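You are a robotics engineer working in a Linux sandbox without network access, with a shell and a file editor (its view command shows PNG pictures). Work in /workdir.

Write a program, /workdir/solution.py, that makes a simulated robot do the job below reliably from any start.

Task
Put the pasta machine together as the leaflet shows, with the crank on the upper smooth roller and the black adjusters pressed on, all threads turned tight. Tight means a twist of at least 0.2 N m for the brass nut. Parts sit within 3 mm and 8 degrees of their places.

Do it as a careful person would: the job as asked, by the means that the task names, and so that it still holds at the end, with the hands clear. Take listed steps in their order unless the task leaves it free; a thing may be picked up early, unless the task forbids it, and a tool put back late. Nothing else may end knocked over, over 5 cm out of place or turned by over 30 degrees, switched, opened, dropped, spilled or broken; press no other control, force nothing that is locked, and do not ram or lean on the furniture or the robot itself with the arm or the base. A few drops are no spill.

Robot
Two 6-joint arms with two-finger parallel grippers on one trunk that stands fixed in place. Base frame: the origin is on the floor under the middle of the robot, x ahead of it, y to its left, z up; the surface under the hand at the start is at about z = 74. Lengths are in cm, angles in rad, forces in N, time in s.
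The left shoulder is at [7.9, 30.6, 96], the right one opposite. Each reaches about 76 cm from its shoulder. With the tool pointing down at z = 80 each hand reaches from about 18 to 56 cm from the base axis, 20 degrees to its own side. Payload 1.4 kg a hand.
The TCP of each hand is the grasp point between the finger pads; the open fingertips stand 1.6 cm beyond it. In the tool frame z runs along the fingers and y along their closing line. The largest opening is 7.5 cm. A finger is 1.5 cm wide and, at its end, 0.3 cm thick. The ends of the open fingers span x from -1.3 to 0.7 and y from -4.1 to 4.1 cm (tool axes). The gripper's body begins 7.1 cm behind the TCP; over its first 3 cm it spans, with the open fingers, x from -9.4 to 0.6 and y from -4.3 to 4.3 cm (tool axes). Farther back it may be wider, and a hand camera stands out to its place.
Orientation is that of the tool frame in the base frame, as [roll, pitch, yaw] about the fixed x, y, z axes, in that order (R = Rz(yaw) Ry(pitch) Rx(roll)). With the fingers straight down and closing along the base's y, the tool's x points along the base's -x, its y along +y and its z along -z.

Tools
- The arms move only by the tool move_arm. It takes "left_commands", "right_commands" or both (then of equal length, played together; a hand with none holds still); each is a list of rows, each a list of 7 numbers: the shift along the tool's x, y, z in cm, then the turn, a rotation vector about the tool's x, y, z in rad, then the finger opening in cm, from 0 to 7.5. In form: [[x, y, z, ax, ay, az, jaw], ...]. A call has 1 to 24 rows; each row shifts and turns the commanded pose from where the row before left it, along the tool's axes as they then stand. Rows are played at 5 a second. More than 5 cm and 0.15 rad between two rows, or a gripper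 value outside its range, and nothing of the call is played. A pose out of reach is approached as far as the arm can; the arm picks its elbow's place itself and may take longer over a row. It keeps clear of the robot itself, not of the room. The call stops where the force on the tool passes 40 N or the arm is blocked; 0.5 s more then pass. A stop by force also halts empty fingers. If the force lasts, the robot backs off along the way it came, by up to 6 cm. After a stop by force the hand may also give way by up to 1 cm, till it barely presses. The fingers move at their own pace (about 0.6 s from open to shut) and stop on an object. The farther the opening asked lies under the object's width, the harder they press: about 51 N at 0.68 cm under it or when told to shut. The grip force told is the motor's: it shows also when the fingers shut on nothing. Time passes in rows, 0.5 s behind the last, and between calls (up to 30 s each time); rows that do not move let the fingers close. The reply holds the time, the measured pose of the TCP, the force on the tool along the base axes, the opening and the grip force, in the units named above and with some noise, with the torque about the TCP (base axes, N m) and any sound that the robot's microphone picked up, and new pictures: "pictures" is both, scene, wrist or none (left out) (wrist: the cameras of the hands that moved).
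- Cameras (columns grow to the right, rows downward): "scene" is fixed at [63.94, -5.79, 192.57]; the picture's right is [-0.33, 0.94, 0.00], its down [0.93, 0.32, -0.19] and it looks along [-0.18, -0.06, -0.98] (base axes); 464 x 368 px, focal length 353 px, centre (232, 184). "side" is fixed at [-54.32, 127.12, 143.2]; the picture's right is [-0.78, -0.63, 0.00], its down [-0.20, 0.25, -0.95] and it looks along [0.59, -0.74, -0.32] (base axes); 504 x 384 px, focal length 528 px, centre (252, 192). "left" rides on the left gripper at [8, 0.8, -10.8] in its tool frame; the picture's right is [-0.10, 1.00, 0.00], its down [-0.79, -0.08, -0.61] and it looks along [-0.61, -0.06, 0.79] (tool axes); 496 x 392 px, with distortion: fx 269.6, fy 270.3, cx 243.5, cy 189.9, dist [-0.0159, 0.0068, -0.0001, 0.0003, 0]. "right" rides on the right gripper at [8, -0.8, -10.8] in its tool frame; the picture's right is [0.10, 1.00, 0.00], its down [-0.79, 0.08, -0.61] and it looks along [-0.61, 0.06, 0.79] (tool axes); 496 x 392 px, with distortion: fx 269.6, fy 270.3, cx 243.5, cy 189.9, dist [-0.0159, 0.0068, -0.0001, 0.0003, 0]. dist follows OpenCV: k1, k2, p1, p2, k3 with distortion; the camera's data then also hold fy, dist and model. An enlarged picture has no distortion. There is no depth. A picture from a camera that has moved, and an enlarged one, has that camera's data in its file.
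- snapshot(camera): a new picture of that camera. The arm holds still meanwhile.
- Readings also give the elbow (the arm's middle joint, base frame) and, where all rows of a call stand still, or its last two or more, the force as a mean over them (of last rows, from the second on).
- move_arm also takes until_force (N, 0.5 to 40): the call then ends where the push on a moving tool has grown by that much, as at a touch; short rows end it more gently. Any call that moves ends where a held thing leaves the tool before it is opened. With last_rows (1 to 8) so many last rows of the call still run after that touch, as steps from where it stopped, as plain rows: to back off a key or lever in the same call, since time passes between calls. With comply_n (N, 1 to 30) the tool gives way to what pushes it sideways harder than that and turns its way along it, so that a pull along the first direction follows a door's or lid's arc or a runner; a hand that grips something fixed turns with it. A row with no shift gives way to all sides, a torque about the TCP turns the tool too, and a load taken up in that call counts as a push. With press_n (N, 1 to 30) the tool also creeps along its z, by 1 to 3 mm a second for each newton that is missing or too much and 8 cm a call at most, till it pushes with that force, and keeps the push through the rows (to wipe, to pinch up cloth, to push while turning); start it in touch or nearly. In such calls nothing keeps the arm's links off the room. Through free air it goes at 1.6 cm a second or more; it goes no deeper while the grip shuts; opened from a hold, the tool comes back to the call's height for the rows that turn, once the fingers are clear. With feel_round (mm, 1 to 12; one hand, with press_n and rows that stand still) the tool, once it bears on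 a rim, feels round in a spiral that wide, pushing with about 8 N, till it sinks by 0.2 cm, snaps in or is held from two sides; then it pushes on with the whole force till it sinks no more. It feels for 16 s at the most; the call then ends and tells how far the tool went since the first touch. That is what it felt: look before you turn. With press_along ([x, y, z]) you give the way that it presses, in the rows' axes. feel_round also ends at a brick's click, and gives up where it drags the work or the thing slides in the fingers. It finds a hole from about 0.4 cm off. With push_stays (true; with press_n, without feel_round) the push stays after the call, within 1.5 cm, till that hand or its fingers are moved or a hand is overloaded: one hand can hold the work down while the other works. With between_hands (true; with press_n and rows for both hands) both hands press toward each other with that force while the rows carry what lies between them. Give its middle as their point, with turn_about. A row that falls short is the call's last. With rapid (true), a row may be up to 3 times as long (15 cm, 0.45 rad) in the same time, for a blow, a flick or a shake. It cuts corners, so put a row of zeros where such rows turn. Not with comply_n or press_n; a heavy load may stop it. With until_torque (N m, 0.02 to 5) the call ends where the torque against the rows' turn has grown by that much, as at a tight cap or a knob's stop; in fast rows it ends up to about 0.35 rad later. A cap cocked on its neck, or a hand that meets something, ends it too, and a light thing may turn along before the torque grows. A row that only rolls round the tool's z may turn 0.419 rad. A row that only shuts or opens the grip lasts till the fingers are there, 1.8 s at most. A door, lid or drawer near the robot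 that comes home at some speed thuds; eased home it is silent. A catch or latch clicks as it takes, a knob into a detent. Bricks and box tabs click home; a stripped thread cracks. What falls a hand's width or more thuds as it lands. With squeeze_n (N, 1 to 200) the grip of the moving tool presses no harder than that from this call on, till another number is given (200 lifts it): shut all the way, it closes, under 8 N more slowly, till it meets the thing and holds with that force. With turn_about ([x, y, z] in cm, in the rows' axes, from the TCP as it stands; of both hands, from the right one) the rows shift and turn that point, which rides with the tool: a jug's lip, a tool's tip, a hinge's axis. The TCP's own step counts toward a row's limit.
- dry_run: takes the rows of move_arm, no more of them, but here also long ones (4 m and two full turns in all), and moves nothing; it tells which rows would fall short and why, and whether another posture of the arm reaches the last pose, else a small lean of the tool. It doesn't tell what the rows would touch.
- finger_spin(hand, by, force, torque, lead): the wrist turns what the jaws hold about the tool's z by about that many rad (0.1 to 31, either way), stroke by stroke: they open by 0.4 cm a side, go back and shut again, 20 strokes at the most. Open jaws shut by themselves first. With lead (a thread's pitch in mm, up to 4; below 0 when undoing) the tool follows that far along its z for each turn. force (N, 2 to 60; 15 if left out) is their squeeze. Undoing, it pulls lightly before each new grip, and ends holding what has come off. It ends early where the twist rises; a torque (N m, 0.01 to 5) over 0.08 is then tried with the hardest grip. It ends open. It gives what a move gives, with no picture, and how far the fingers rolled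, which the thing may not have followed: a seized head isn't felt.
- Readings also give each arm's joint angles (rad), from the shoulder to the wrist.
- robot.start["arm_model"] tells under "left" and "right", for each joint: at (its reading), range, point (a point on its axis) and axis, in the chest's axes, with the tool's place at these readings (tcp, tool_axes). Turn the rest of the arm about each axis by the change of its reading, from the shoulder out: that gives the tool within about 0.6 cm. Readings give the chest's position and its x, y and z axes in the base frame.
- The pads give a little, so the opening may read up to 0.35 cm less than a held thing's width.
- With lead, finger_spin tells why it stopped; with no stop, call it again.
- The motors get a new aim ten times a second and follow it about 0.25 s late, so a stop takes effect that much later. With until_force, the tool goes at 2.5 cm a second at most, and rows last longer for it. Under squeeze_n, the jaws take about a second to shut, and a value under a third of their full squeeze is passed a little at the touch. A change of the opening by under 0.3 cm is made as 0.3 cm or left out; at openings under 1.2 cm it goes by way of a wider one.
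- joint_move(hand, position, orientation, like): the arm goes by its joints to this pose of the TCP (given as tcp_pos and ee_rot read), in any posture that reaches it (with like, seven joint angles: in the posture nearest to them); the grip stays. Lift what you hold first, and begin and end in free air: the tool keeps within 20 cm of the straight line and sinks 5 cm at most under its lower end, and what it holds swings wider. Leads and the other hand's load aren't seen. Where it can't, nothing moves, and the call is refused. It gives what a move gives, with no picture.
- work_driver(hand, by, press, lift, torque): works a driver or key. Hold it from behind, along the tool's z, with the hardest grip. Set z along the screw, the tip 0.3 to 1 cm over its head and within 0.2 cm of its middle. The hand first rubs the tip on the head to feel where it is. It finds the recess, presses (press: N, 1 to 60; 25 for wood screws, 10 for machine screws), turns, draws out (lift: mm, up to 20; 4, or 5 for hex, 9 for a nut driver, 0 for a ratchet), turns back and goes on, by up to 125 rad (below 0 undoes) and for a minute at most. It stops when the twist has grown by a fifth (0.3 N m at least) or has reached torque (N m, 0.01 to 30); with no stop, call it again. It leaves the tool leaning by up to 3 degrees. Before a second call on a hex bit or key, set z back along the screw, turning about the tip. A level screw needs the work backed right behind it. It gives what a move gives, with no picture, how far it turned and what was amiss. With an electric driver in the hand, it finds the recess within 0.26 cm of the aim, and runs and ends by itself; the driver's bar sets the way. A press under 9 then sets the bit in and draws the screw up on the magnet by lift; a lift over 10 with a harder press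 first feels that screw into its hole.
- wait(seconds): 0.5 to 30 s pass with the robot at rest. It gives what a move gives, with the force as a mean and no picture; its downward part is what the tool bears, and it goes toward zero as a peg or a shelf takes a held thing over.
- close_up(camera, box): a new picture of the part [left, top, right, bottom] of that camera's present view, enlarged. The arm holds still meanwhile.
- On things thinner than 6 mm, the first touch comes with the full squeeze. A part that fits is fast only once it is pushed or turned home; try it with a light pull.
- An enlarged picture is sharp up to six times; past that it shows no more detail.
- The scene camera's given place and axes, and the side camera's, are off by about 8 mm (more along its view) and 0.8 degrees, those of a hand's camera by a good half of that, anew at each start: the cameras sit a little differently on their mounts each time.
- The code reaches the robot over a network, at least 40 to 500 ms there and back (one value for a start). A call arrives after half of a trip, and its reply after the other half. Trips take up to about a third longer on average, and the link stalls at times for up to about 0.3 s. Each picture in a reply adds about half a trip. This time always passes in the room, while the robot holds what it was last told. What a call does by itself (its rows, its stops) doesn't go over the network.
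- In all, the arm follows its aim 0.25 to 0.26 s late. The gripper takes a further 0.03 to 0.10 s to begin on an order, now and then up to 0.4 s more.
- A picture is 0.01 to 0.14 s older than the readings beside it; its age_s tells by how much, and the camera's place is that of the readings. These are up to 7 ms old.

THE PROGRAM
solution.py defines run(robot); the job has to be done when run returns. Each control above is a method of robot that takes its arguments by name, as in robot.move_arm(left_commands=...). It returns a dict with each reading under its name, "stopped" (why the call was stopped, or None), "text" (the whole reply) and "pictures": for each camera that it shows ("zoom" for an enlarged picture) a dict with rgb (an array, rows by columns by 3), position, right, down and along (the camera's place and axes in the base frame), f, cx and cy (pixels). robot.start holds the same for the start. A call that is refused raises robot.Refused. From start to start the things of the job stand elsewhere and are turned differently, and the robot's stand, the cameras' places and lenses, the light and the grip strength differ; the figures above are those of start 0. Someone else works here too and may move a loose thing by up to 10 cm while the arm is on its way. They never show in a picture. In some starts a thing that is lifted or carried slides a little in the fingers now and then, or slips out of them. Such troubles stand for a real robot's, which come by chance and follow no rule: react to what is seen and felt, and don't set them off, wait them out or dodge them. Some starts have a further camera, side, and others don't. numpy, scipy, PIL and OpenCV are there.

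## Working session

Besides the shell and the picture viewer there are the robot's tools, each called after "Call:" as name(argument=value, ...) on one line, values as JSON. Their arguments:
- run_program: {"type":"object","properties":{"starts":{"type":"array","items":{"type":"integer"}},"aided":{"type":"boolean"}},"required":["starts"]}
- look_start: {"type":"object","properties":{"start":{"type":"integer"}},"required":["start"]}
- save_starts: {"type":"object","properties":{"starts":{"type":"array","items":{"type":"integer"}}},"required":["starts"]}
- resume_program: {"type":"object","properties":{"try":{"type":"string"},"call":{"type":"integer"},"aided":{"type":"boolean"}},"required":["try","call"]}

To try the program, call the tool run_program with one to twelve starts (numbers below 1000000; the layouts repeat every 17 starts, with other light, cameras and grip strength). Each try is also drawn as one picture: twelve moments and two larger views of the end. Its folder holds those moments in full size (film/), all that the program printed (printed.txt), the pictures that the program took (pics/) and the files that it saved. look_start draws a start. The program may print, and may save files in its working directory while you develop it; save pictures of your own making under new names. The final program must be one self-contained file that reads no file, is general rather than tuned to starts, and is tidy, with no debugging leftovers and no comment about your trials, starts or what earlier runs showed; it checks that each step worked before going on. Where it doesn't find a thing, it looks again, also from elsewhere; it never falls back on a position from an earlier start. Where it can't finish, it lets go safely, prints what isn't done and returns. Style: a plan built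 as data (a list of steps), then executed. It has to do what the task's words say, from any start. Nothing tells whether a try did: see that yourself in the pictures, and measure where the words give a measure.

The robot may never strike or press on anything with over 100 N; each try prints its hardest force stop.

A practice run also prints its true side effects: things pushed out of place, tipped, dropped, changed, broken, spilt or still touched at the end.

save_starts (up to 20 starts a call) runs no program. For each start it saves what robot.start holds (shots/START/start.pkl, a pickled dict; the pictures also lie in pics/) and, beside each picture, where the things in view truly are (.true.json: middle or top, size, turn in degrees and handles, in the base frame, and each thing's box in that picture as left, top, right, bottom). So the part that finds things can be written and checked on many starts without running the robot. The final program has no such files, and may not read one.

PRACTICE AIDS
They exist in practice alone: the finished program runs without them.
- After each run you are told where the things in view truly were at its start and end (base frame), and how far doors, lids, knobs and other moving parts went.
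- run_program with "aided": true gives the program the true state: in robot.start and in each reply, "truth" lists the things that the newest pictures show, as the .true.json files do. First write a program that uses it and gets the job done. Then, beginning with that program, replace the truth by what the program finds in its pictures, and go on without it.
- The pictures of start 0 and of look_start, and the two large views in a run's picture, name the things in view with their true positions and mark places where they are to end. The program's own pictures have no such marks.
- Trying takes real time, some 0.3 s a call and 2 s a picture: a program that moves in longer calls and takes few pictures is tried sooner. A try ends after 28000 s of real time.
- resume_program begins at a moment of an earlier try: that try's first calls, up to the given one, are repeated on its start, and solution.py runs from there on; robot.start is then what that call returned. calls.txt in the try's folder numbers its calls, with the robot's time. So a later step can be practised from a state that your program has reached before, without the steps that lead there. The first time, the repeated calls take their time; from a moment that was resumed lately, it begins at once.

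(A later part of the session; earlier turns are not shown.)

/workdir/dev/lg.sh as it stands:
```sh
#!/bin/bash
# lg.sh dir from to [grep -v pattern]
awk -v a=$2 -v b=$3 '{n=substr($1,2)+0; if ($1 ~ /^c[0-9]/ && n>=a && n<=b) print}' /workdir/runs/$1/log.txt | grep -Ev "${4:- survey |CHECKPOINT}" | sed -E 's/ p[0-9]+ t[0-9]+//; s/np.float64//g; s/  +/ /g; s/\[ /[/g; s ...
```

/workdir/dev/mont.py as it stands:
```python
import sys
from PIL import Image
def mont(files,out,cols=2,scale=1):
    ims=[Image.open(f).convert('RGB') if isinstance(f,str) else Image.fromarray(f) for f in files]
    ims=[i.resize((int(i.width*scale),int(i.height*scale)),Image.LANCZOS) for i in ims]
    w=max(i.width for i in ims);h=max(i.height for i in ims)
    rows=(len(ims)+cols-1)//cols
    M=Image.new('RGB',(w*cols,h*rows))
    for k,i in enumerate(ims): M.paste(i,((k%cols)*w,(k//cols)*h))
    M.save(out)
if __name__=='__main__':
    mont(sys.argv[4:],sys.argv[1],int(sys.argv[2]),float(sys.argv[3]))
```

```bash
cd /workdir; cat src/e_view.py; cat src/o_run.py; cat dev/trace.py dev/build.py dev/t_cal.py
```

```text
# ---------------------------------------------------------------- pictures and edge matching

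def camera_pose(picture):
    axes = np.array([picture["right"], picture["down"], picture["along"]], float).T
    return pose(picture["position"], Rotation.from_matrix(axes).as_matrix())


def nudge(T, step, centre=None):
    """The pose turned by step[3:] about a centre and shifted by step[:3], both along the outer axes."""
    centre = T[:3, 3] if centre is None else centre
    R = rot(step[3:])
    return pose(centre + R @ (T[:3, 3] - centre) + step[:3], R @ T[:3, :3])


def offset_of(T, reference, centre=None):
    """The step that nudges the reference into T."""
    centre = reference[:3, 3] if centre is None else centre
    return np.concatenate([apply(T @ inv(reference), centre) - centre, rotvec(T[:3, :3] @ reference[:3, :3].T)])


class View:
    """One picture as a pinhole image, with the camera's pose as it is believed to be."""

    BINS = 12

    def __init__(self, picture, T=None):
        self.rgb = np.ascontiguousarray(picture["rgb"][:, :, :3])
        self.f = np.array([picture["f"], picture.get("fy", picture["f"])], float)
        self.c = np.array([picture["cx"], picture["cy"]], float) - 0.5
        if np.any(picture.get("dist", 0)):
            K = np.array([[self.f[0], 0, self.c[0]], [0, self.f[1], self.c[1]], [0, 0, 1]])
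            self.rgb = cv2.undistort(self.rgb, K, np.array(picture["dist"], float))
        self.size = np.array(self.rgb.shape[1::-1])
        self.stated = camera_pose(picture)
        self.T = self.stated if T is None else T
        self.maps, self.paints, self.changed = {}, None, np.False_

    @property
    def tones(self):
        if "tones" not in self.maps:
            r, g, b = cv2.split(np.log(cv2.GaussianBlur(self.rgb.astype(np.float32), (0, 0), 0.8) + 14))
            self.maps["tones"] = cv2.merge([(r + g + b) / 3, 1.3 * (r - g), 0.7 * ((r + g) / 2 - b)])
        return self.maps["tones"]

    def crop(self, point, radius, most=math.inf):
        """The part of the picture round a point, shrunk to at most `most` pixels per cm."""
        scale, middle = self.scale(point), self.project(point)
        low = np.clip(np.round(middle - radius * scale), 0, self.size - 16).astype(int)
        high = np.clip(np.round(middle + radius * scale), low + 16, self.size).astype(int)
        part = copy.copy(self)
        part.size = np.maximum(np.round((high - low) * min(1.0, most / scale)), 8).astype(int)
        factor = part.size / (high - low)
        cut = lambda image: cv2.resize(image[low[1]:high[1], low[0]:high[0]], tuple(part.size), interpolation=cv2.INTER_AREA)
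        part.rgb, part.maps = cut(self.rgb), {}
        part.paints = None if self.paints is None else np.array([cut(layer) for layer in self.paints])
        part.f, part.c = self.f * factor, (self.c - low + 0.5) * factor - 0.5
        return part

    def project(self, points):
        local = (np.asarray(points, float) - self.T[:3, 3]) @ self.T[:3, :3]
        return local[..., :2] / np.maximum(local[..., 2:], 0.5) * self.f + self.c

    def inside(self, pixels, border=3):
        return ((pixels > border) & (pixels < self.size - 1 - border)).all(-1)

    def marks(self, mask, points):
        """A mask's values where the picture shows these points."""
        x, y = np.clip(self.project(points), 0, self.size - 1).astype(int).T
        return mask[y, x]

    def rays(self, pixels):
        flat = (np.asarray(pixels, float) - self.c) / self.f
        return np.concatenate([flat, np.ones_like(flat[..., :1])], -1) @ self.T[:3, :3].T

    def on_level(self, pixels, z):
        rays = self.rays(pixels)
        return self.T[:3, 3] + rays * ((z - self.T[2, 3]) / rays[..., 2:])

    def scale(self, point):
        """Pixels per cm at a point."""
        return self.f[0] / max(1.0, (point - self.T[:3, 3]) @ self.T[:3, 2])

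    def mask(self, placed):
        out = np.zeros(self.size[::-1], np.uint8)
        for shape, T in placed:
            for hull in shape.hulls:
                pixels = np.clip(self.project(apply(T, hull)), -2000, 2000)
                cv2.fillConvexPoly(out, cv2.convexHull(np.round(pixels * 8).astype(np.int32)), 1, cv2.LINE_8, 3)
        return out > 0

    def visible(self, shape, T, blockers, most=700, border=3):
        """Edge points of a shape (own frame) that this picture should show."""
        edges = shape.contour(apply(inv(T), self.T[:3, 3]))
        points = apply(T, edges[:, :3])
        pixels = self.project(points)
        run = np.linalg.norm(self.project(points + 0.1 * edges[:, 3:] @ T[:3, :3].T) - pixels, axis=1) * 10
        keep = self.inside(pixels, border) & ((points - self.T[:3, 3]) @ self.T[:3, 2] > 2)
        share = np.minimum(1, run * shape.spacing / 3.0) * keep
        share *= min(1.0, 1.6 * most / max(share.sum(), 1))
        keep = np.diff(np.floor(np.cumsum(share)), prepend=0) > 0
        edges, points = edges[keep], points[keep]
        return edges[~blockers.hidden(self.T[:3, 3], points)]

    def normals(self, points, directions):
        pixels = self.project(points)
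        along = unit(self.project(points + 0.02 * directions) - pixels)
        return pixels, along[:, ::-1] * (-1, 1)

    def edge_profile(self, pixels, normals, reach):
        """Edge strength across each point at whole-pixel steps from -reach to reach."""
        steps = np.arange(-reach - 1, reach + 2)
        along = normals[:, ::-1] * (1, -1)
        line = pixels[:, None] + steps[None, :, None] * normals[:, None]
        side = [cv2.remap(self.tones, (line + k * along[:, None]).astype(np.float32), None, cv2.INTER_LINEAR,
                          borderMode=cv2.BORDER_REPLICATE) for k in (-1.5, 0, 1.5)]
        mean = sum(side) / 3
        across = np.linalg.norm(mean[:, 2:] - mean[:, :-2], axis=2) / 2
        lengthwise = np.linalg.norm(side[2] - side[0], axis=2)[:, 1:-1] / 3
        return np.maximum(across - 0.8 * lengthwise, 0)

    def match(self, pixels, normals, reach):
        """For each point the offset to the likeliest edge across it, and how clear that edge is (0..1)."""
        strength = self.edge_profile(pixels, normals, reach + 1)
        before, here, after = strength[:, :-2], strength[:, 1:-1], strength[:, 2:]
        place = np.arange(-reach, reach + 1) + np.clip(0.5 * (before - after) / np.minimum(before - 2 * here + after, -1e-6), -0.5, 0.5)
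        clear = np.maximum(here - 0.008, 0) * (here >= before) * (here > after)
        clear = clear / (clear + 0.035)
        best = np.argmax(clear * np.exp(-1.5 * (place / reach) ** 2), 1)
        rows = np.arange(len(pixels))
        return place[rows, best], clear[rows, best]

    def response(self, blur):
        """Per edge direction, how near each pixel is to a clear edge of that direction."""
        if "raw" not in self.maps:
            gx, gy = (cv2.Sobel(self.tones, cv2.CV_32F, *d, ksize=3) / 8 for d in ((1, 0), (0, 1)))
            xx, yy, xy = (gx * gx).sum(2), (gy * gy).sum(2), (gx * gy).sum(2)
            angle = 0.5 * np.arctan2(2 * xy, xx - yy)
            size = np.sqrt(np.hypot(xx - yy, 2 * xy))
            size = np.maximum(size - 0.008, 0) * (size > 0.6 * cv2.dilate(size, np.ones((3, 3))))
            size = size / (size + 0.035)
            self.maps["raw"] = [(size * np.maximum(np.cos(2 * (angle - k * math.pi / self.BINS)), 0) ** 3).astype(np.float32)
                                for k in range(self.BINS)]
        if blur not in self.maps:
            disc = cv2.getStructuringElement(cv2.MORPH_ELLIPSE, (2 * blur - 1, 2 * blur - 1))
            self.maps[blur] = np.stack([cv2.GaussianBlur(cv2.dilate(m, disc), (0, 0), 0.5 * blur) for m in self.maps["raw"]])
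        return self.maps[blur]

    def bins(self, normals):
        return np.round(np.arctan2(normals[:, 1], normals[:, 0]) * self.BINS / math.pi).astype(int) % self.BINS

    def slide(self, pixels, normals, reach, blur):
        """Mean edge response of a point set for every shift within reach: the shifts and their scores."""
        steps = np.arange(-(reach // blur), reach // blur + 1) * blur
        x, y = (np.clip(np.round(pixels[:, k]).astype(int)[:, None] + steps, 0, self.size[k] - 1) for k in (0, 1))
        score = self.response(blur)[self.bins(normals)[:, None, None], y[:, :, None], x[:, None, :]].mean(0)
        return np.stack(np.meshgrid(steps, steps), -1).reshape(-1, 2), score.ravel()


class Unknown:
    """A pose to be estimated: its prior mean and information about a centre, and the present estimate."""

    def __init__(self, T, cov, centre=None):
        self.prior, self.T = T, T
        self.centre = T[:3, 3].copy() if centre is None else np.array(centre, float)
        self.cov = np.array(cov, float)
        self.info = np.linalg.inv(self.cov)

    @property
    def offset(self):
        return offset_of(self.T, self.prior, self.centre)

    @property
    def strain(self):
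        return self.offset @ self.info @ self.offset

    @property
    def pivot(self):
        return apply(self.T @ inv(self.prior), self.centre)


def spread(shifts, turns, R=None):
    """Covariance from standard deviations in cm and degrees along the axes R."""
    cov = np.diag(np.concatenate([np.broadcast_to(shifts, 3), np.broadcast_to(turns, 3) * DEG]) ** 2)
    if R is None:
        return cov
    axes = np.kron(np.eye(2), R[:3, :3])
    return axes @ cov @ axes.T


class Body:
    """A shape in a fit. Its pose is an Unknown (or fixed), possibly given relative to a carrier Unknown."""

    def __init__(self, shape, where, carrier=None, matched=True):
        self.shape, self.where, self.carrier, self.matched = shape, where, carrier, matched
        self.support, self.seen = 0.0, 0

    @property
    def T(self):
        own = self.where.T if isinstance(self.where, Unknown) else self.where
        return own if self.carrier is None else self.carrier.T @ own


def edge_rows(view, camera, body, edges, reach, columns):
    """Residuals (pixels), clearness and Jacobian of one body's edge points in one view."""
    T = body.T
    points = apply(T, edges[:, :3])
    pixels, normals = view.normals(points, edges[:, 3:] @ T[:3, :3].T)
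    residual, clear = view.match(pixels, normals, reach)
    local = (points - view.T[:3, 3]) @ view.T[:3, :3]
    g = normals * view.f / local[:, 2:]
    g = np.hstack([g, -(g * local[:, :2]).sum(1, keepdims=True) / local[:, 2:]]) @ view.T[:3, :3].T
    J = np.zeros((len(points), 6 * len(columns)))

    def add(unknown, gradient, at):
        if unknown in columns:
            k = 6 * columns.index(unknown)
            J[:, k:k + 6] += np.hstack([gradient, np.cross(at - unknown.pivot, gradient)])

    add(camera, -g, points)
    add(body.carrier, g, points)
    outer = np.eye(4) if body.carrier is None else body.carrier.T
    if isinstance(body.where, Unknown):
        add(body.where, g @ outer[:3, :3], apply(inv(outer), points))
    return residual, clear * view.inside(pixels, 1), J


def fit(views, bodies, reaches=(8, 5, 3, 3, 2)):
    """Moves the unknown poses till the bodies' edges lie on the pictures' edges.

    views holds (view, camera): camera is the Unknown that carries the view, or None for a known one."""
    columns = []
    for unknown in [c for _, c in views] + [b.where for b in bodies] + [b.carrier for b in bodies]:
        if isinstance(unknown, Unknown) and unknown not in columns:
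            columns.append(unknown)
    mounts = [None if camera is None else inv(camera.T) @ view.T for view, camera in views]
    prior = np.zeros((6 * len(columns),) * 2)
    for k, unknown in enumerate(columns):
        prior[6 * k:6 * k + 6, 6 * k:6 * k + 6] = unknown.info
    H, pairs = prior, []
    for turn_number, reach in enumerate(reaches):
        if turn_number % 2 == 0:
            blockers = Solids((b.shape, b.T) for b in bodies)
            pairs = [(v, c, b, v.visible(b.shape, b.T, blockers)) for v, c in views for b in bodies if b.matched]
            pairs = [p for p in pairs if len(p[3])]
        if not pairs:
            break
        rows = [edge_rows(v, c, b, e, reach, columns) for v, c, b, e in pairs]
        residual, clear, J = (np.concatenate(part) for part in zip(*rows))
        noise = np.concatenate([np.full(len(e), 1.5 + 0.06 * v.scale(apply(b.T, b.shape.centre))) for v, _, b, e in pairs])
        offsets = np.concatenate([unknown.offset for unknown in columns])
        step = np.zeros(len(offsets))
        for width in (1.0, 0.6, 0.4):
            weight = clear / (1 + ((residual - J @ step) / max(0.8, width * reach * 0.6)) ** 2) ** 2 / noise ** 2
            H = prior + J.T @ (J * weight[:, None])
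            step = np.linalg.solve(H, J.T @ (weight * residual) - prior @ offsets)
        for k, unknown in enumerate(columns):
            unknown.T = nudge(unknown.T, step[6 * k:6 * k + 6], unknown.pivot)
        for (view, camera), mount in zip(views, mounts):
            if camera is not None:
                view.T = camera.T @ mount
    cov = np.linalg.inv(H)
    for k, unknown in enumerate(columns):
        unknown.cov = cov[6 * k:6 * k + 6, 6 * k:6 * k + 6]
    for body in bodies:
        agree = []
        for view, camera, b, edges in pairs:
            if b is body:
                width = 1.0 + 0.025 * view.scale(apply(b.T, b.shape.centre))
                residual, clear, _ = edge_rows(view, camera, b, edges, math.ceil(1.5 * width), [])
                agree.append(np.minimum(1, 2 * clear) * np.exp(-0.5 * (residual / width) ** 2))
        body.seen = sum(map(len, agree))
        body.support = float(np.concatenate(agree).mean()) if agree else 0.0
    return columns, cov


def breed(view, points, directions, cov, centre, unseen, count):
    """Unlike nudges of edge points, drawn from a prior and bred by how well they agree with the picture; the best first."""
    bins = view.bins(view.normals(points, directions)[1])
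    unseen = np.pad(unseen[1:-1, 1:-1], 1, constant_values=True)
    random, root = np.random.default_rng(0), np.linalg.cholesky(cov)
    draws = np.vstack([np.zeros(6), 1.2 * random.standard_normal((2500, 6))])
    for blur, stir in ((6, 0.3), (4, 0.15), (3, 0.08), (2, 0)):
        steps = draws @ root.T
        turned = (points - centre) @ Rotation.from_rotvec(steps[:, 3:]).as_matrix().transpose(0, 2, 1)
        pixels = view.project(turned + (centre + steps[:, :3])[:, None])
        x, y = np.moveaxis(np.clip(np.round(pixels), 0, view.size - 1).astype(int), 2, 0)
        score = np.where(unseen[y, x], 0.35, view.response(blur)[bins, y, x]).mean(1) - 0.003 * (draws ** 2).sum(1)
        order, kept = np.argsort(-score)[:300], []
        while len(order) and len(kept) < (24 if stir else count):
            kept.append(order[0])
            order = order[np.linalg.norm(pixels[order, ::4] - pixels[order[0], ::4], axis=2).max(1) > 2.5 * blur]
        draws = np.repeat(draws[kept], 50, 0) + stir * random.standard_normal((50 * len(kept), 6)) * random.random((50 * len(kept), 1)) * 1.5
    return steps[kept]


def scatter(view, shape, T, cov, centre, others):
    """Poses of a shape, round T, from which a fit is worth starting."""
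    edges = view.visible(shape, T, Solids([(shape, T)]), 100, -80)
    if len(edges) < 10:
        return []
    nearer = [(s, P) for s, P in others if np.linalg.norm(apply(P, s.centre) - view.T[:3, 3]) < np.linalg.norm(centre - view.T[:3, 3]) - s.radius / 3]
    return [nudge(T, step, centre) for step in breed(view, apply(T, edges[:, :3]), edges[:, 3:] @ T[:3, :3].T, cov, centre, view.mask(nearer), 6)]


def camera_starts(view, cov, marks, hiding):
    """Poses of the camera, round its present one, from which a fit of known bodies is worth starting."""
    stated, eye, blockers = view.T, view.T[:3, 3], Solids((b.shape, b.T) for b in marks + hiding)
    sets = [(b, view.visible(b.shape, b.T, blockers, 130)) for b in marks if b.matched]
    points = np.vstack([apply(b.T, e[:, :3]) for b, e in sets])
    directions = np.vstack([e[:, 3:] @ b.T[:3, :3].T for b, e in sets])
    if len(points) < 20:
        return []
    points, directions = points[::1 + len(points) // 220], directions[::1 + len(points) // 220]
    middle, unseen = points.mean(0), view.mask((b.shape, b.T) for b in hiding if b.carrier)
    across = stated[:3, :2].T @ np.hstack([-np.eye(3), skew(middle - eye)]) * view.scale(middle)
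    doubt, seeds = math.sqrt(np.linalg.eigvalsh(across @ cov @ across.T).max()), [stated]
    if doubt > 9:
        roll, ranked = math.sqrt(stated[:3, 2] @ cov[3:, 3:] @ stated[:3, 2]), []
        gain = cov @ across.T @ np.linalg.inv(across @ cov @ across.T)
        for angle in np.linspace(-2.5, 2.5, 1 + 2 * round(roll / DEG)) * roll * (roll > 0.5 * DEG):
            view.T = nudge(stated, np.concatenate([[0, 0, 0], unit(middle - eye) * angle]))
            shifts, score = view.slide(*view.normals(points, directions), int(min(3.5 * doubt + 4, 180)), 6)
            ranked.append((score.max(), nudge(view.T, gain @ shifts[score.argmax()])))
        seeds = [T for _, T in sorted(ranked, key=lambda item: -item[0])[:2]] + seeds * int(doubt < 16)
        cov = cov - (1 - (8 / doubt) ** 2) * gain @ across @ cov
    starts = []
    for view.T in seeds:
        steps = breed(view, points, directions, cov, view.T[:3, 3], unseen, 6 // len(seeds) + 1)
        starts += [inv(nudge(np.eye(4), step, view.T[:3, 3])) @ view.T for step in steps]
    view.T = stated
    return starts


def align(view, camera, marks, hiding):
    """Moves a camera till known bodies lie on its picture; gives how well they do, and on how many points."""
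    def outcome(T, reaches):
        view.T = camera.T = T
        fit([(view, camera)], marks + hiding, reaches)
        seen = sum(b.seen for b in marks)
        support = sum(b.support * b.seen for b in marks) / max(seen, 1)
        return support - 0.002 * camera.strain, support, seen, camera.T, camera.cov

    cov = camera.cov
    best = outcome(camera.prior, (7, 5, 4, 3, 2))
    if best[0] < 0.82:
        view.T = camera.T = camera.prior
        others = [outcome(T, (6, 4, 3, 3, 2)) for T in camera_starts(view, cov, marks, hiding)]
        best = max(others + [(best[0] + 0.015, *best[1:])], key=lambda item: item[0])
    _, support, seen, camera.T, camera.cov = best
    view.T = camera.T
    return support, seen
# ---------------------------------------------------------------- the plan

class Step:
    def __init__(self, goal, action, seat=None):
        self.goal, self.action, self.seat = goal, action, seat

    def take(self, world):
        self.action(world, *([self.seat] if self.seat else []))


def make_plan():
    fastenings = {NUT: ("tighten", tighten), ADJUSTER: ("press home", press_home), CRANK: ("settle", settle_crank)}
    plan = [Step("find the parts", look_over_table),
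            Step("learn the errors of the arms", learn_arms),
            Step("bring the base within reach", bring_base_near),
            Step("gather the far parts", gather)]
    for seat in SEATS:
        plan.append(Step(f"fit {seat.name}", install, seat))
        if seat.kind in fastenings:
            verb, action = fastenings[seat.kind]
            plan.append(Step(f"{verb} {seat.name}", action, seat))
    return plan + [Step("draw the hands back", draw_back)]


def draw_back(world):
    for arm in world.arms.values():
        park(world, arm)


def get_clear(world):
    """Takes the strain off the arms, and empty fingers away from whatever they touch."""
    reply = world.robot.wait(seconds=0.5)
    for arm in world.arms.values():
        arm.note(reply)
        if arm.held and arm.width < 0.25:
            lose(world, arm)
        room = clearance(world, arm, arm.tool, arm.width, world.obstacles())[0]
        if not arm.held and room < 0.5:
            let_go(world, arm, max(arm.jaw, arm.width + RELEASE))
        elif arm.adrift and room < 2:
            arm.glide(moved(arm.tool, (0, 0, 3)), 0.9, free=False)


def give_up(world, left):
    """Puts down what the hands hold, draws them back and says what is not done."""
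    try:
        get_clear(world)
        for arm in world.arms.values():
            if arm.held:
                put_away(world, arm)
        draw_back(world)
    except Exception as trouble:
        print(f"while letting go: {trouble}")
    print("not done: " + "; ".join(step.goal for step in left))


def recover(world, setbacks):
    """Gets ready for another try: at first with a held part still in hand, later from fresh looks at table and machine."""
    get_clear(world)
    holders = [arm for arm in world.arms.values() if arm.held]
    if not holders or setbacks > 1:
        for arm in holders:
            put_away(world, arm)
        look_over_table(world)
    if setbacks > 1:
        for hand in HANDS:
            world.calibration.unsettle(hand)
        learn_arms(world, 2)


MOST_SETBACKS = 8


def run(robot):
    world, plan = World(robot), make_plan()
    carry_out(world, plan, set())


def carry_out(world, plan, done):
    setbacks, upset = dict.fromkeys(plan, 0), False
    while left := [step for step in plan if step not in done or step.seat not in (None, *world.filled)]:
        step = left[0]
        done -= set(left)
        if setbacks[step] == MOST_SETBACKS:
            return give_up(world, left)
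        try:
            if upset:
                recover(world, setbacks[step])
                upset = False
                continue
            trace("STEP", step.goal)
            step.take(world)
            done.add(step)
            checkpoint(world, [plan.index(s) for s in done])
        except Exception as trouble:
            print(f"{step.goal}: {trouble}")
            trace("TROUBLE", trouble, "" if isinstance(trouble, Trouble) else traceback.format_exc())
            setbacks[step] += 1
            upset = True
    print("the pasta machine is put together")
import pickle, sys, os, traceback
np.set_printoptions(precision=2,suppress=True,linewidth=200)
cv2.setNumThreads(1)
_LOG=open('log.txt','w',buffering=1); _REC=open('rec.pkl','wb'); _T0=time.time(); _N=[0,0,0.0]
def trace(*a): print('c%d p%d t%.0f'%tuple(_N),*a,file=_LOG)
def record(*a): pickle.dump(a,_REC); _REC.flush()
class Counted:
    def __init__(s,r): s.r=r; s.start=r.start; s.Refused=r.Refused
    def __getattr__(s,n):
        def call(**k):
            _N[0]+=1; out=getattr(s.r,n)(**k); _N[1]+=bool(out.get('pictures')); _N[2]=out.get('time',_N[2])
            odd=[l for l in out.get('text','').split('\n') if l and not l.startswith(('time','left_','right_','chest','stops so','left joints','right joints','picture','zoom','camera'))]
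            if odd and n!='close_up' and n!='snapshot': trace('TEXT',odd,repr(out.get('heard')))
            return out
        return call
def _names():
    d={id(v):k for k,v in globals().items() if isinstance(v,(type,Kind,Shape)) and getattr(v,'__module__',__name__)==__name__}
    d.update({id(v.shape):k+'.shape' for k,v in globals().items() if isinstance(v,Kind)}); d.update({id(s):'SEATS[%d]'%k for k,s in enumerate(SEATS)}); return d
def checkpoint(world,tag):
    if isinstance(tag,list): world._done=tag; tag=len(tag)
    names=_names()
    class P(pickle.Pickler):
        def persistent_id(s,o): return 'ROBOT' if o is world.robot else names.get(id(o))
        def reducer_override(s,o):
            return (getattr,(type(o),'__new__')) if False else NotImplemented
    with open('state_%d.pkl'%_N[0],'wb') as f: P(f,protocol=1).dump(world)
    trace('CHECKPOINT',tag,'real %.0f cpu %.0f'%(time.time()-_T0,time.process_time()))
def restore(robot,f):
    class U(pickle.Unpickler):
        def persistent_load(s,n): return robot if n=='ROBOT' else eval(n)
    return U(open(f,'rb')).load()
_run=run
def main(robot): _run(robot)
def resume(robot,f):
    world=restore(robot,f); plan=make_plan(); carry_out(world,plan,{plan[k] for k in world._done})
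def run(robot):
    try: main(Counted(robot))
    except Exception: trace(traceback.format_exc()); print('CRASH')
    import resource; trace('END real %.0f cpu %.0f rss %d'%(time.time()-_T0,time.process_time(),resource.getrusage(0).ru_maxrss/1024))
def snap(tag,view,bodies):
    os.makedirs('ov',exist_ok=True); im=view.rgb[:,:,::-1].copy(); bl=Solids((b.shape,b.T) for b in bodies)
    for b in bodies:
        if b.matched:
            e=view.visible(b.shape,b.T,bl,250)
            for p in view.project(apply(b.T,e[:,:3])): cv2.circle(im,(int(p[0]*8),int(p[1]*8)),5,(255,255,0),-1,cv2.LINE_AA,3)
    cv2.imwrite('ov/%04d_%s.jpg'%(_N[0],tag.replace(' ','_')),im)
    names=_names()
    pickle.dump(dict(rgb=cv2.imencode('.jpg',view.rgb,[cv2.IMWRITE_JPEG_QUALITY,96,cv2.IMWRITE_JPEG_SAMPLING_FACTOR,cv2.IMWRITE_JPEG_SAMPLING_FACTOR_444])[1],f=view.f,c=view.c,size=view.size,T=view.T,
        bodies=[(names.get(id(b.shape)) or b.shape.solid_list,b.T,b.matched) for b in bodies]),open('ov/%04d_%s.pkl'%(_N[0],tag.replace(' ','_')),'wb'))
def record_view(v):
    w=copy.copy(v); w.maps={}; w.paints=None; d=dict(w.__dict__); d['rgb']=cv2.imencode('.jpg',v.rgb,[cv2.IMWRITE_JPEG_QUALITY,97,cv2.IMWRITE_JPEG_SAMPLING_FACTOR,cv2.IMWRITE_JPEG_SAMPLING_FACTOR_444])[1]
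    pickle.dump(d,open('view_%d.pkl'%_N[0],'wb'))
_print=print
def print(*a,file=None):
    _print(*a,file=file) if file else _print(' '.join(map(str,a))[:110])
#!/usr/bin/env python3
"""build.py [extra files...]: concatenates src/*.py (+extras) into solution.py"""
import sys,glob
fs=sorted(glob.glob('/workdir/src/*.py'))+sys.argv[1:]
open('/workdir/solution.py','w').write('\n\n\n'.join(open(f).read().strip('\n') for f in fs)+'\n')
from lib import *
import lib
cv2.setNumThreads(1)
lib.record=lambda *a:None; lib.snap=lambda *a:None; lib.trace=lambda *a:None
def recs(run):
    f=open(f'../runs/{run}/rec.pkl','rb'); out=[]
    try:
        while 1: out.append(pickle.load(f))
    except EOFError: return out
def restore(f):
    class U(pickle.Unpickler):
        def persistent_load(s,n): return None if n=='ROBOT' else eval(n)
        def find_class(s,m,n): return globals()[n] if n in globals() and not m.startswith(('numpy','copy')) else super().find_class(m,n)
    return U(open(f,'rb')).load()
def load_view(f):
    d=pickle.load(open(f,'rb')); v=View.__new__(View); v.rgb=cv2.imdecode(d['rgb'],1); v.f,v.c,v.size,v.T=d['f'],d['c'],d['size'],d['T']; v.maps={}; v.paints=None; return v
def looks(run):
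    L=[l.split() for l in open(f'../runs/{run}/log.txt') if ' sight ' in l]; R=[a for a in recs(run) if a[0]=='sight']; out={}
    for l,a in zip(L,R):
        if a[1]: out[int(l[0][1:])]=a
    return out
def first_state(run): return restore(sorted(glob.glob(f'../runs/{run}/state_*.pkl'),key=lambda f:int(f.split('_')[-1][:-4]))[0])
def broad(run):
    w=first_state(run); res=[]
    for c,a in list(looks(run).items())[:12]:
        v=load_view(f'../runs/{run}/ov/{c:04d}_machine.pkl'); v.T=a[2]; arm=w.arms[a[1][0]]
        others=[(hand_shape(7.5),v.T@inv(arm.mount))]; t0=time.time()
        body=Body(BASE.shape,Unknown(np.eye(4),spread(.6,2.0),(0,0,4))); best=None
        for T in [np.eye(4)]+scatter(v,BASE.shape,np.eye(4),spread(.5,1.8),np.array([0,0,4.]),others):
            b=Body(BASE.shape,Unknown(np.eye(4),spread(.8,2.5),(0,0,4))); b.where.T=T
            fit([(v,None)],[b]+[Body(s,P,matched=False) for s,P in others],(6,4,3,3,2))
            if best is None or b.support>best.support: best=b
        o=best.where.offset
        res.append('%.2f>%.2f(%.1f,%.1f)'%(a[4],best.support,np.linalg.norm(o[:3]),np.linalg.norm(o[3:])/DEG))
    print(run[4:],' '.join(res),'%.1fs'%(time.time()-t0),flush=True)
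def replay(run):
    w=first_state(run); res=[]; t0=time.time(); log=[]
    for t in w.things: t.fell=False
    lib.trace=lambda *a: log.append(a[2].split())
    for c,a in list(looks(run).items())[:12]:
        v=load_view(f'../runs/{run}/ov/{c:04d}_machine.pkl'); arm=w.arms[a[1][0]]; arm.read,arm.torque=a[1][1:]; log.clear()
        w.sight_machine(arm,v); res.append('|'.join('%s/%.0f'%(l[1][1:],float(l[5])) for l in log))
    print(run[4:],' '.join(res),'%.0fs'%(time.time()-t0),'level %.2f'%w.level,flush=True)
if __name__=='__main__':
    for r in sys.argv[1:]: replay(r)
```

```bash
cd /workdir; bash dev/lg.sh 048_start89 179 270 | cut -c1-210 | head -90
```

```text
c179 measure side frame support .88 seen 252 [-.01 -0. -.09] [-.26 -.25 .11]
c179 STEP fit the side frame at the guard end
c182 rivals [((.81), (.92), .0, 0)]
c182 thing side frame score .84 [-.56 -.12 -.07] turn 1.3 [59.91 -27.09 79.52]
c182 pick right side frame off .59 1.3 room 2.95 margin 1.26
c189 held side frame support .89 seen 129 [-.22 .04 .23] [-.15 -1.54 -.48] width 1.39
c191 sight right support .70 seen 2 strain .0 [0. -0. -0.] [-0. 0. -0.]
c191 sight right support 1.00 seen 2 strain .0 [0. -.05 -0.] [-.02 0. -0.]
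c192 sight None support .64 seen 235 strain .0 [.02 0. -0.] [-0. .01 .01]
c192 sight None support .67 seen 224 strain .0 [-.17 -.29 -0.] [.01 0. .58]
c192 held side frame support .91 seen 131 [-.04 -0. .04] [-.02 .05 .03] width 1.39
c192 approach room [.25 2.95] [.8 .62] [-.34 -.15 13.63] [.66 .45 .4]
c193 move 12.7 [0. 0. 0.] .0 -> [-.29 -.08 13.07] [.47 .42 -0.] [-1.4, -1.1, -2.9]
c194 move [12.3 10.6] [0. 0. 0.] .0 -> [-1.01 .27 11.52] [1.01 1.25 .44] [-.3, .9, -.6]
c195 sight right support .41 seen 22 strain .0 [.01 -0. .01] [0. -0. -.01]
c195 sight right support .93 seen 32 strain .8 [-.33 .04 -.07] [-.06 .11 .5]
c196 sight None support .70 seen 232 strain .1 [.02 -.01 0.] [.01 .01 .01]
c196 sight None support .73 seen 228 strain .0 [-.14 -.21 0.] [.01 0. .44]
c196 held side frame support .93 seen 132 [-0. -.01 .04] [.05 .3 -.02] width 1.39
c196 held side frame support .94 seen 130 [-.02 -.01 .04] [.05 .25 -.01] width 1.39
c196 in touch [-1. .32 11.51] [.76 1.22 .42]
c197 move 13.0 [-1. .32 0.] .0 -> [-1.02 .39 13.32] [.33 .53 .03] [-2.5, -3.8, -4.0]
c198 move 13.815362310194914 [.65 -.21 0.] -.0 -> [.26 -.03 13.88] [.26 .13 .22] [1.1, 2.5, -2.7]
c199 move 12.7 [0. 0. 0.] .0 -> [.01 -.05 12.97] [.03 .08 -.2] [-.3, .5, -.9]
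c200 move [12.3 10.6] [.65 -.21 0.] -.0 -> [.17 .55 11.83] [1.78 1.29 -.38] [.5, .0, -1.4]
c201 sight right support .00 seen 0 strain .0 [0. 0. 0.] [0. 0. 0.]
c201 sight right support .00 seen 0 strain .0 [0. 0. 0.] [0. 0. 0.]
c202 sight None support .58 seen 292 strain .0 [.01 -.01 -0.] [0. .01 .01]
c202 sight None support .60 seen 290 strain .0 [-.1 -.22 -.01] [0. 0. .43]
c202 held side frame support .93 seen 132 [.01 -.01 .02] [.02 .09 -.04] width 1.39
c202 held side frame support .90 seen 131 [-.04 .01 .25] [-.05 -.51 -.02] width 1.39
c202 in touch [.17 .48 11.87] [2.29 1.29 -.33]
c203 move 13.0 [.54 -.52 0.] .0 -> [.73 -.17 13.24] [.47 .01 -.56] [-2.2, -3.2, -4.0]
c204 move [12.3 10.6] [.54 -.52 0.] .0 -> [.02 .46 11.66] [1.88 1.07 -.78] [1.5, .6, -.9]
c205 sight right support .00 seen 0 strain .0 [0. 0. -0.] [0. 0. 0.]
c205 sight right support .00 seen 0 strain .0 [0. 0. -0.] [0. 0. 0.]
c206 sight None support .61 seen 275 strain .0 [.01 -.01 -0.] [0. .01 .01]
c206 sight None support .62 seen 272 strain .0 [-.09 -.19 -0.] [.01 0. .36]
c206 held side frame support .93 seen 131 [-.01 -.01 .05] [.07 .35 .01] width 1.39
c206 held side frame support .67 seen 123 [.11 .05 .22] [-.21 -1.48 .51] width 1.39
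c206 in touch [.03 .51 11.63] [1.54 1.04 -.83]
c207 move 13.0 [.56 -.76 0.] .0 -> [.64 -.43 12.71] [.08 -.04 -.43] [-.1, .6, -4.4]
c208 move [12.3 10.6] [.56 -.76 0.] .0 -> [-.11 -.17 12.39] [1.29 1.27 -.07] [-1.8, .2, 4.0]
c209 sight right support .00 seen 0 strain .0 [-0. 0. 0.] [0. 0. 0.]
c209 sight right support .00 seen 0 strain .0 [-0. 0. 0.] [0. 0. 0.]
c210 sight None support .61 seen 281 strain .0 [.01 -.01 -0.] [0. .01 .01]
c210 sight None support .61 seen 278 strain .0 [-.08 -.19 -0.] [.01 0. .36]
c210 held side frame support .92 seen 131 [0. 0. .02] [.01 .17 -.02] width 1.39
c210 held side frame support .74 seen 151 [.08 -.04 -.08] [.09 -1.02 -.09] width 1.39
c210 in touch [-.11 -.15 12.38] [1.12 1.24 -.06]
c211 move 13.0 [.52 -.72 0.] -.0 -> [.58 -.64 13.41] [.07 .05 -.4] [1.0, .1, -5.1]
c212 move [12.3 10.6] [.52 -.72 0.] -.0 -> [-.38 -.28 12.41] [1.28 1.48 .29] [-2.4, .9, 4.7]
c213 move 13.0 [.91 -.63 0.] .0 -> [.7 -.54 13.13] [-.04 .37 .24] [-.3, .4, -3.0]
c214 move [12.3 10.6] [.91 -.63 0.] .0 -> [.18 .6 12.12] [3.01 1.74 -.96] [1.0, .5, .1]
c215 move 13.0 [.71 -.78 0.] -.0 -> [1.26 -.73 12.62] [-.18 -.98 -.14] [-1.2, -2.9, -4.3]
c216 move [12.3 10.6] [.71 -.78 0.] -.0 -> [-.21 -.06 12.39] [2.07 1.77 -.42] [-1.5, 1.3, 6.6]
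c217 sight right support .90 seen 2 strain .0 [-0. .01 0.] [.01 -0. 0.]
c217 sight right support .98 seen 5 strain .0 [-0. .04 0.] [.01 -0. 0.]
c218 sight None support .62 seen 290 strain .0 [.01 -.01 -0.] [0. .01 .01]
c218 sight None support .63 seen 286 strain .0 [-.06 -.16 -0.] [.01 0. .3]
c218 held side frame support .93 seen 131 [-0. -0. .01] [.02 .22 .02] width 1.39
c218 held side frame support .72 seen 150 [.11 -.05 -.03] [.08 -1.52 -.06] width 1.39
c218 in touch [-.21 -.05 12.39] [1.85 1.78 -.44]
c219 move 13.0 [.79 -1.03 0.] -.0 -> [1.01 -1.1 13.21] [-.25 -.16 -.16] [1.0, -.1, -4.2]
c220 move [12.3 10.6] [.79 -1.03 0.] -.0 -> [.15 -.27 12.36] [2.77 .63 -.55] [-2.1, .5, 5.4]
c221 move 13.0 [.9 -.69 0.] .0 -> [1.05 -1.02 12.75] [-.34 -.26 .08] [.0, -.1, -3.9]
c222 move [12.3 10.6] [.9 -.69 0.] .0 -> [.25 -.04 12.35] [1.63 1.27 -.48] [-2.4, -.7, 1.4]
c223 move 13.0 [.49 -.58 0.] -.0 -> [.5 -.52 12.93] [.07 -.34 -.05] [-.9, -3.0, -3.4]
c224 move [12.3 10.6] [.49 -.58 0.] -.0 -> [-.43 .08 12.4] [1.93 1.61 .06] [-1.5, 1.7, 5.6]
c225 sight right support .56 seen 8 strain .0 [-0. 0. -0.] [0. 0. 0.]
c225 sight right support .62 seen 10 strain .0 [-.01 .06 0.] [.02 -0. .02]
c226 sight None support .64 seen 273 strain .0 [.01 -.01 -0.] [.01 .01 .01]
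c226 sight None support .65 seen 271 strain .0 [-.07 -.17 -0.] [.01 0. .32]
c226 held side frame support .93 seen 131 [0. -0. 0.] [-.01 .14 .01] width 1.39
c226 held side frame support .70 seen 150 [.04 -.05 -.05] [.08 -.5 -.09] width 1.39
c226 in touch [-.43 .09 12.4] [1.78 1.63 .06]
c227 move 13.0 [.92 -.95 0.] .0 -> [.9 -.8 12.93] [0. .09 -.25] [1.4, 1.3, -3.8]
c228 move [12.3 10.6] [.92 -.95 0.] .0 -> [.02 -.49 12.37] [1.6 1.43 .13] [-1.7, .1, 2.6]
c229 move 13.0 [.94 -.23 0.] .0 -> [1.04 -.44 12.95] [-.46 -.09 .2] [-2.0, -3.3, -3.8]
c230 move [12.3 10.6] [.94 -.23 0.] .0 -> [.11 .54 12.03] [2.18 1.86 -.47] [.8, .9, -2.3]
c231 move 13.0 [.65 -.85 0.] -.0 -> [.83 -.88 12.84] [-.01 -.26 -.01] [-.9, -3.5, -3.9]
c232 move [12.3 10.6] [.65 -.85 0.] -.0 -> [-.26 -.12 12.39] [1.77 2.02 -.39] [-1.4, .9, 5.5]
c233 sight right support .94 seen 6 strain .0 [-0. 0. 0.] [0. -0. 0.]
c233 sight right support .94 seen 6 strain .0 [-0. 0. -0.] [-0. 0. 0.]
c234 sight None support .62 seen 297 strain .0 [.01 -.01 -0.] [0. 0. .01]
c234 sight None support .63 seen 290 strain .0 [-.06 -.13 -0.] [.01 0. .26]
c234 held side frame support .94 seen 131 [0. 0. 0.] [-0. .2 .02] width 1.39
c234 held side frame support .76 seen 141 [.02 -.05 -.04] [.08 -.66 -.11] width 1.39
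c234 in touch [-.26 -.12 12.38] [1.56 2.04 -.39]
c235 move 13.0 [1.13 -.8 0.] .0 -> [1.12 -1.02 12.88] [-.12 .13 .01] [.1, .2, -3.9]
```

```bash
cd /workdir; cat src/i_arm.py; cat src/d_tool.py; grep -n "def locate" -A22 src/f_find.py
```

```text
# ---------------------------------------------------------------- the arms

class Friction:
    """Learns how far each joint's command has to lead it, from the lead that is left when the joint stops."""

    LOCAL = np.array([1.5, 2.5, 2.5, 2.5, 2.0, 2.0]) * 1e-3

    def __init__(self):
        base, per_load = np.array([6, 9, 8, 19, 15, 14]) * 1e-3, np.array([0, 1.7, 1.6, 4, 4, 0]) * 1e-3
        self.terms = np.stack([base, per_load, *np.zeros((3, 6))], 1)
        self.P = np.array([np.diag(np.square([0.3 * b, 0.3 * p, 0.5 * p, l, l])) for b, p, l in zip(base, per_load, self.LOCAL)])
        self.posture = np.zeros(6)

    @staticmethod
    def features(way, torque):
        return np.stack([way, way * np.abs(torque), torque, way, np.ones(6)], 1)

    def lead(self, way, torque):
        return (self.terms * self.features(way, torque)).sum(1)

    def learn(self, q, way, torque, lead):
        keep = np.ones(5)
        keep[3:] = math.exp(-0.03 - np.linalg.norm(q - self.posture) / 0.6)
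        self.posture, self.terms = q, self.terms * keep
        self.P = self.P * np.outer(keep, keep) + np.eye(5) * (1 - keep ** 2) * self.LOCAL[:, None, None] ** 2
        surprise = lead - self.lead(way, torque)
        for j, row in enumerate(self.features(way, torque)):
            if way[j]:
                pull = self.P[j] @ row
                total = row @ pull + 0.8e-3 ** 2
                total = max(total, surprise[j] ** 2 / 16)
                self.terms[j] += pull * surprise[j] / total
                self.P[j] -= np.outer(pull, pull) / total


class Arm:
    """One arm: where it truly is, and commands that take it to true poses in spite of friction."""

    def __init__(self, robot, hand, calibration):
        self.robot, self.hand, self.calibration = robot, hand, calibration
        self.kin, self.friction = Kinematics(robot.start, hand), Friction()
        self.command = read_pose(robot.start, hand)
        self.lens = robot.start["pictures"][hand]
        self.stated_mount = inv(self.command) @ camera_pose(self.lens)
        self.jaw, self.load, self.adrift, self.calls, self.heard = WIDEST, 0.0, True, 0, ""
        self.held, self.hold, self.gripped, self.partner = None, None, None, None
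        self.note(robot.start)

    def note(self, reply):
        """Takes in the readings of a reply; pose and joint readings together are steadier than either."""
        q, T = read_joints(reply, self.hand), read_pose(reply, self.hand)
        weights = np.repeat([1 / 0.01, 1 / 1e-3], 3)
        J = self.kin.jacobian(q, T[:3, 3]) * weights[:, None]
        self.read = q + np.linalg.solve(J.T @ J + np.eye(6) / 0.4e-3 ** 2, J.T @ (weights * offset_of(T, self.kin.forward(q))))
        self.width, self.reply = reply[self.hand + "_grip_width"], reply
        self.aim = self.kin.solve(self.command)[0][0]
        self.torque = self.kin.holding_torque(self.read) + STIFFNESS * (self.aim - self.read)

    @property
    def q(self):
        return self.read + self.calibration.error(self.hand, self.torque)

    @property
    def tool(self):
        return self.kin.forward(self.q)

    @property
    def mount(self):
        return self.calibration.mount(self.hand, self.stated_mount)

    @property
    def camera(self):
        return self.tool @ self.mount

    @property
    def grasp(self):
        """The held thing's pose in the tool frame."""
        return self.mount @ self.hold

    def solids(self):
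        """Shapes and poses of the arm, its hand and what that holds."""
        held = [(self.held.shape, self.tool @ self.grasp)] if self.held else []
        joints = [self.kin.root, *self.kin.solve(self.tool)[2][0]]
        return [(hand_shape(self.width), self.tool), (WRIST, self.tool), *map(limb, joints, joints[1:]), *held]

    def lowest(self, tools, openings):
        """The height of the hand's lowest point at each of these tool poses."""
        balls = hand_balls(0, self.stated_mount[1, 3])
        heights = tools[:, 2, :3] @ balls[:, :3].T - balls[:, 3]
        fingers = heights[:, :2 * len(FINGER)].min(1) - np.abs(tools[:, 2, 1]) * openings / 2
        return tools[:, 2, 3] + np.minimum(fingers, heights[:, 2 * len(FINGER):].min(1))

    def balls(self, tools, opening):
        """Centres (n, balls, 3) and radii of the balls that fill hand and arm at these tool poses."""
        tools, own = np.reshape(tools, (-1, 4, 4)), hand_balls(opening, self.stated_mount[1, 3])
        elbow, wrist, centre = np.moveaxis(self.kin.solve(tools)[2], 1, 0)
        links = [a + s * (b - a) for a, b in ((self.kin.root + 0 * elbow, elbow), (elbow, wrist)) for s in np.linspace(0.2, 1, 5)]
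        links = np.stack(links + [(wrist + centre) / 2], 1)
        hand = own[:, :3] @ tools[:, :3, :3].transpose(0, 2, 1) + tools[:, None, :3, 3]
        return np.concatenate([hand, links], 1), np.concatenate([own[:, 3], np.full(links.shape[1], LINK_RADIUS)])

    def torque_for(self, q, force, point=None):
        """Joint torques with which the hand pushes with this force (N) at a point of the tool frame."""
        at = apply(self.kin.forward(q), (0, 0, 0) if point is None else point)
        return self.kin.jacobian(q, at)[:3].T @ force / 100

    def aims(self, path, force=(0, 0, 0), point=None):
        """Commanded joint angles that make the true ones follow a path, and the way each joint is last driven."""
        stuck, way, aims = self.q, np.zeros(6), []
        for q in path:
            driven = np.abs(q - stuck) > 0.0008
            way = np.where(driven, np.sign(q - stuck), way)
            stuck = np.where(driven, q, stuck)
            own = self.kin.holding_torque(q)
            extra = self.torque_for(q, EZ * self.load) + self.torque_for(q, np.array(force, float), point)
            lead = self.friction.lead(way, own + extra) + extra / STIFFNESS
            aims.append(stuck - self.calibration.error(self.hand, own + STIFFNESS * lead) + lead)
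        return aims, way

    def rows(self, aims):
        """Rows that lead the commanded pose through these joint angles."""
        rows = []
        for q in aims:
            start, goal = self.command, self.kin.forward(np.clip(q, self.kin.least, self.kin.limits[:, 1]))
            distance, angle = gap(start, goal)
            count = math.ceil(max(distance / 4.9, angle / 0.147, 1e-6))
            for k in range(count):
                after = between(start, goal, (k + 1) / count)
                step = inv(self.command) @ after
                rows.append([*step[:3, 3].tolist(), *rotvec(step).tolist(), self.jaw])
                self.command = after
        return rows

    def still(self, count):
        return [[0, 0, 0, 0, 0, 0, self.jaw]] * count

    def halted(self, reply):
        """After a stop the commands of both arms start afresh at about the read poses."""
        for arm in (self, self.partner):
            arm.command, arm.adrift = read_pose(reply, arm.hand), True
            arm.note(reply)

    def play(self, rows, **options):
        for first in range(0, len(rows), 24):
            reply = self.robot.move_arm(**{self.hand + "_commands": rows[first:first + 24]}, **options)
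            self.heard, self.calls = self.heard + str(reply.get("heard", "")), self.calls + 1
            if reply["stopped"]:
                trace("stopped", self.hand, reply["stopped"])
                self.halted(reply)
                if "left the tool" in reply["stopped"]:
                    self.note(self.robot.wait(seconds=1.0))
                return False
            self.adrift |= "out of reach" in reply["text"]
        self.note(reply)
        return True

    def anchor(self):
        """Sets the commanded pose, which creeps off its reckoning over many calls, to a known one; needs free air."""
        here = self.kin.forward(self.read)
        for T in (self.command, here)[int(gap(self.command, here)[0] > 3):]:
            try:
                reply = self.robot.joint_move(hand=self.hand, position=T[:3, 3].tolist(),
                                              orientation=Rotation.from_matrix(T[:3, :3]).as_euler("xyz").tolist())
            except self.robot.Refused:
                continue
            self.command, self.adrift, self.calls = T, False, 0
            return self.note(reply)

    def follow(self, path, free=True, rest=1, force=(0, 0, 0), point=None):
        """Moves along true joint angles; in free air the outcome teaches the friction model."""
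        aims, way = self.aims(path, force, point)
        before = self.q
        done = self.play(self.rows(aims) + self.still(rest))
        if done and free and not self.adrift:
            extra = self.torque_for(self.read, EZ * self.load)
            own = self.kin.holding_torque(self.read) + extra
            lead = self.aim - self.read - extra / STIFFNESS
            record("friction", self.hand, self.read, way, own, lead, self.friction.lead(way, own), self.q - before, path[-1] - self.q, len(path), rest)
            self.friction.learn(self.read, way, own, lead)
        return done

    def line(self, goal, step, start=None):
        start = self.tool if start is None else start
        distance, angle = gap(start, goal)
        count = math.ceil(max(distance, 25 * angle, 0.01) / step)
        shares = np.arange(1, count + 1) / count
        if count > 1:
            shares = np.concatenate([[0.25 / count], shares[:-1], [1 - 0.3 / count, 1]])
        return list(self.kin.solve(np.array([between(start, goal, s) for s in shares]))[0])

    def glide(self, goal, step=1.5, **options):
        return self.follow(self.line(goal, step), **options)

    def miss(self, goal, point=(0, 0, 0)):
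        """From a point of the tool frame to where it would be at the goal."""
        return apply(goal, point) - apply(self.tool, point)

    def reach(self, goal, tolerance, point=(0, 0, 0), tries=3, step=1.0):
        """Glides to a pose through free air, and again while a point of the tool misses its place by too much."""
        for _ in range(tries):
            if not self.glide(goal, step):
                raise Trouble(f"the {self.hand} hand met something")
            record("reach", self.hand, self.miss(goal, point))
            if np.linalg.norm(self.miss(goal, point)) < tolerance:
                break

    def relax(self):
        """Brings the command back to where the arm is, so that it presses on nothing."""
        self.play(self.rows([(self.aim + self.read) / 2, self.read]))

    def grip(self, opening, **options):
        self.jaw = float(np.clip(opening, 0, WIDEST))
        return self.play(self.still(2), **options)


def play_together(rows):
    """Plays rows for both arms at once."""
    length = max(map(len, rows.values())) + 2
    rows = {arm: own + arm.still(length - len(own)) for arm, own in rows.items()}
    leader = next(iter(rows))
    for first in range(0, length, 24):
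        reply = leader.robot.move_arm(**{arm.hand + "_commands": own[first:first + 24] for arm, own in rows.items()})
        if reply["stopped"]:
            return leader.halted(reply)
    for arm in rows:
        arm.note(reply)
# ---------------------------------------------------------------- the gripper

FIN_Z = (-4.8, -4.0, -3.0, -2.0, -1.0, 0.0, 1.6)
FIN_BACK = (-8.6, -6.4, -4.9, -3.8, -2.9, -2.0, -0.6)
FIN_THICK = (2.9, 2.4, 1.9, 1.35, 0.85, 0.5, 0.3)
FIN_FRONT, WIDEST, LINK_RADIUS = 0.65, 7.5, 4.8


def finger_balls():
    """Balls (x, y, z, radius) that fill one finger, with its inner face at y = 0."""
    balls = []
    for z in (1.45, 0.95, 0.35, -0.35, -1.15, -2.05, -3.05, -4.2):
        radius = np.interp(z, FIN_Z, FIN_THICK) / 2
        front, back = FIN_FRONT - radius, np.interp(z, FIN_Z, FIN_BACK) + radius
        balls += [(x, radius, z, radius) for x in np.linspace(back, front, 1 + math.ceil((front - back) / max(0.6, 1.5 * radius)))]
    return np.array(balls)


FINGER = finger_balls()
PALM = np.array([(x, y, -7.2, 1.45) for x in np.linspace(-8.3, -0.6, 5) for y in np.linspace(-3.2, 3.2, 4)]
                + [(-4.4, 0, -10.5, 3.3), (-4.4, 0, -13.5, 3.4), (-4.4, 0, -16.6, 3.9)] + [(x, 0, -12.3, 1.0) for x in (0, 2, 4, 6)])
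WRIST = Shape().block((-8.6, -0.2), (-4.2, 4.2), (-26, -8.3)).block((-0.2, 10), (-2, 2), (-13.6, -10.4)).finish()


def hand_shape(opening):
    """The gripper as it hides things from its own camera."""
    s = Shape().block((-9.4, 0.6), (-4.4, 4.4), (-8.3, -6.1))
    levels = (1.7, 0.8, 0.0, -1.0, -2.0, -3.0, -4.0, -6.2)
    for front, rear in zip(levels, levels[1:]):
        for side in (-1, 1):
            across = side * (opening / 2 - 0.08), side * (opening / 2 + np.interp(rear, FIN_Z, FIN_THICK) + 0.1)
            s.block((np.interp(rear, FIN_Z, FIN_BACK), FIN_FRONT + 0.1), across, (rear, front))
    return s.finish()


def limb(a, b):
    """Shape and pose of the link between two joints."""
    shape = Shape().rod(2, (0, 0), -4, np.linalg.norm(b - a) + 4, LINK_RADIUS).finish()
    return shape, pose(a, Rotation.align_vectors([b - a], [EZ])[0].as_matrix())


def hand_balls(opening, camera_y=0.0):
    right = FINGER + (0, opening / 2, 0, 0)
    return np.vstack([right, right * (1, -1, 1, 1), PALM, (8.5, camera_y, -11.8, 1.55)])
89:def locate(view, shape, T, cov, centre, others, widely=True):
90-    """The best fit of one shape among others that may hide it, given a prior round T."""
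91-    hiding, bodies = [Body(s, P, matched=False) for s, P in others], []
92-    for start in [T] + (scatter(view, shape, T, cov, centre, others) if widely else []):
93-        body = Body(shape, Unknown(T, cov, centre))
94-        body.where.T = start
95-        fit([(view, None)], [body] + hiding, (9, 6, 4, 3, 2) if start is T else (5, 4, 3, 2))
96-        bodies.append(body)
97-    return max(bodies, key=lambda body: body.support - 0.003 * body.where.strain)
98-
99-
100-def gear_evidence(view, T, others):
101-    """How far a picture speaks for a roller's black gear being at the end where this pose has it."""
102-    blockers, evidence = Solids(others + [(SPINDLE, T)]), 0.0
103-    for sign in (1, -1):
104-        points = apply(T, GEAR * sign)
105-        shown = ~blockers.hidden(view.T[:3, 3], points) & view.inside(view.project(points), 0)
106-        evidence += sign * np.mean(shown * (view.marks(view.paints[BLACK], points) / 255 - 0.4))
107-    return evidence
108-
109-
110-def judge(view, kind, T, cov, others, widely=False):
111-    """Fits one thing into a view, starting at T, and rates how well edges and paint agree."""
```

```bash
cd /workdir; ls runs/048_start89/ov | sed -n 1,400p | awk '$0>="0190" && $0<"0222"' | grep jpg | tr '\n' ' '; python3 dev/mont.py /tmp/m.jpg 3 1.0 runs/048_start89/ov/0192_machine.jpg runs/048_start89/ov/0210_machine.jpg runs/048_start89/ov/0218_machine.jpg runs/048_start89/ov/0209_machine.jpg runs/048_start89/ov/0210_held.jpg runs/048_start89/ov/0195_machine.jpg
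```

```text
0191_machine.jpg 0192_held.jpg 0192_machine.jpg 0195_machine.jpg 0196_held.jpg 0196_machine.jpg 0201_machine.jpg 0202_held.jpg 0202_machine.jpg 0205_machine.jpg 0206_held.jpg 0206_machine.jpg 0209_machine.jpg 0210_held.jpg 0210_machine.jpg 0217_machine.jpg 0218_held.jpg 0218_machine.jpg 
```

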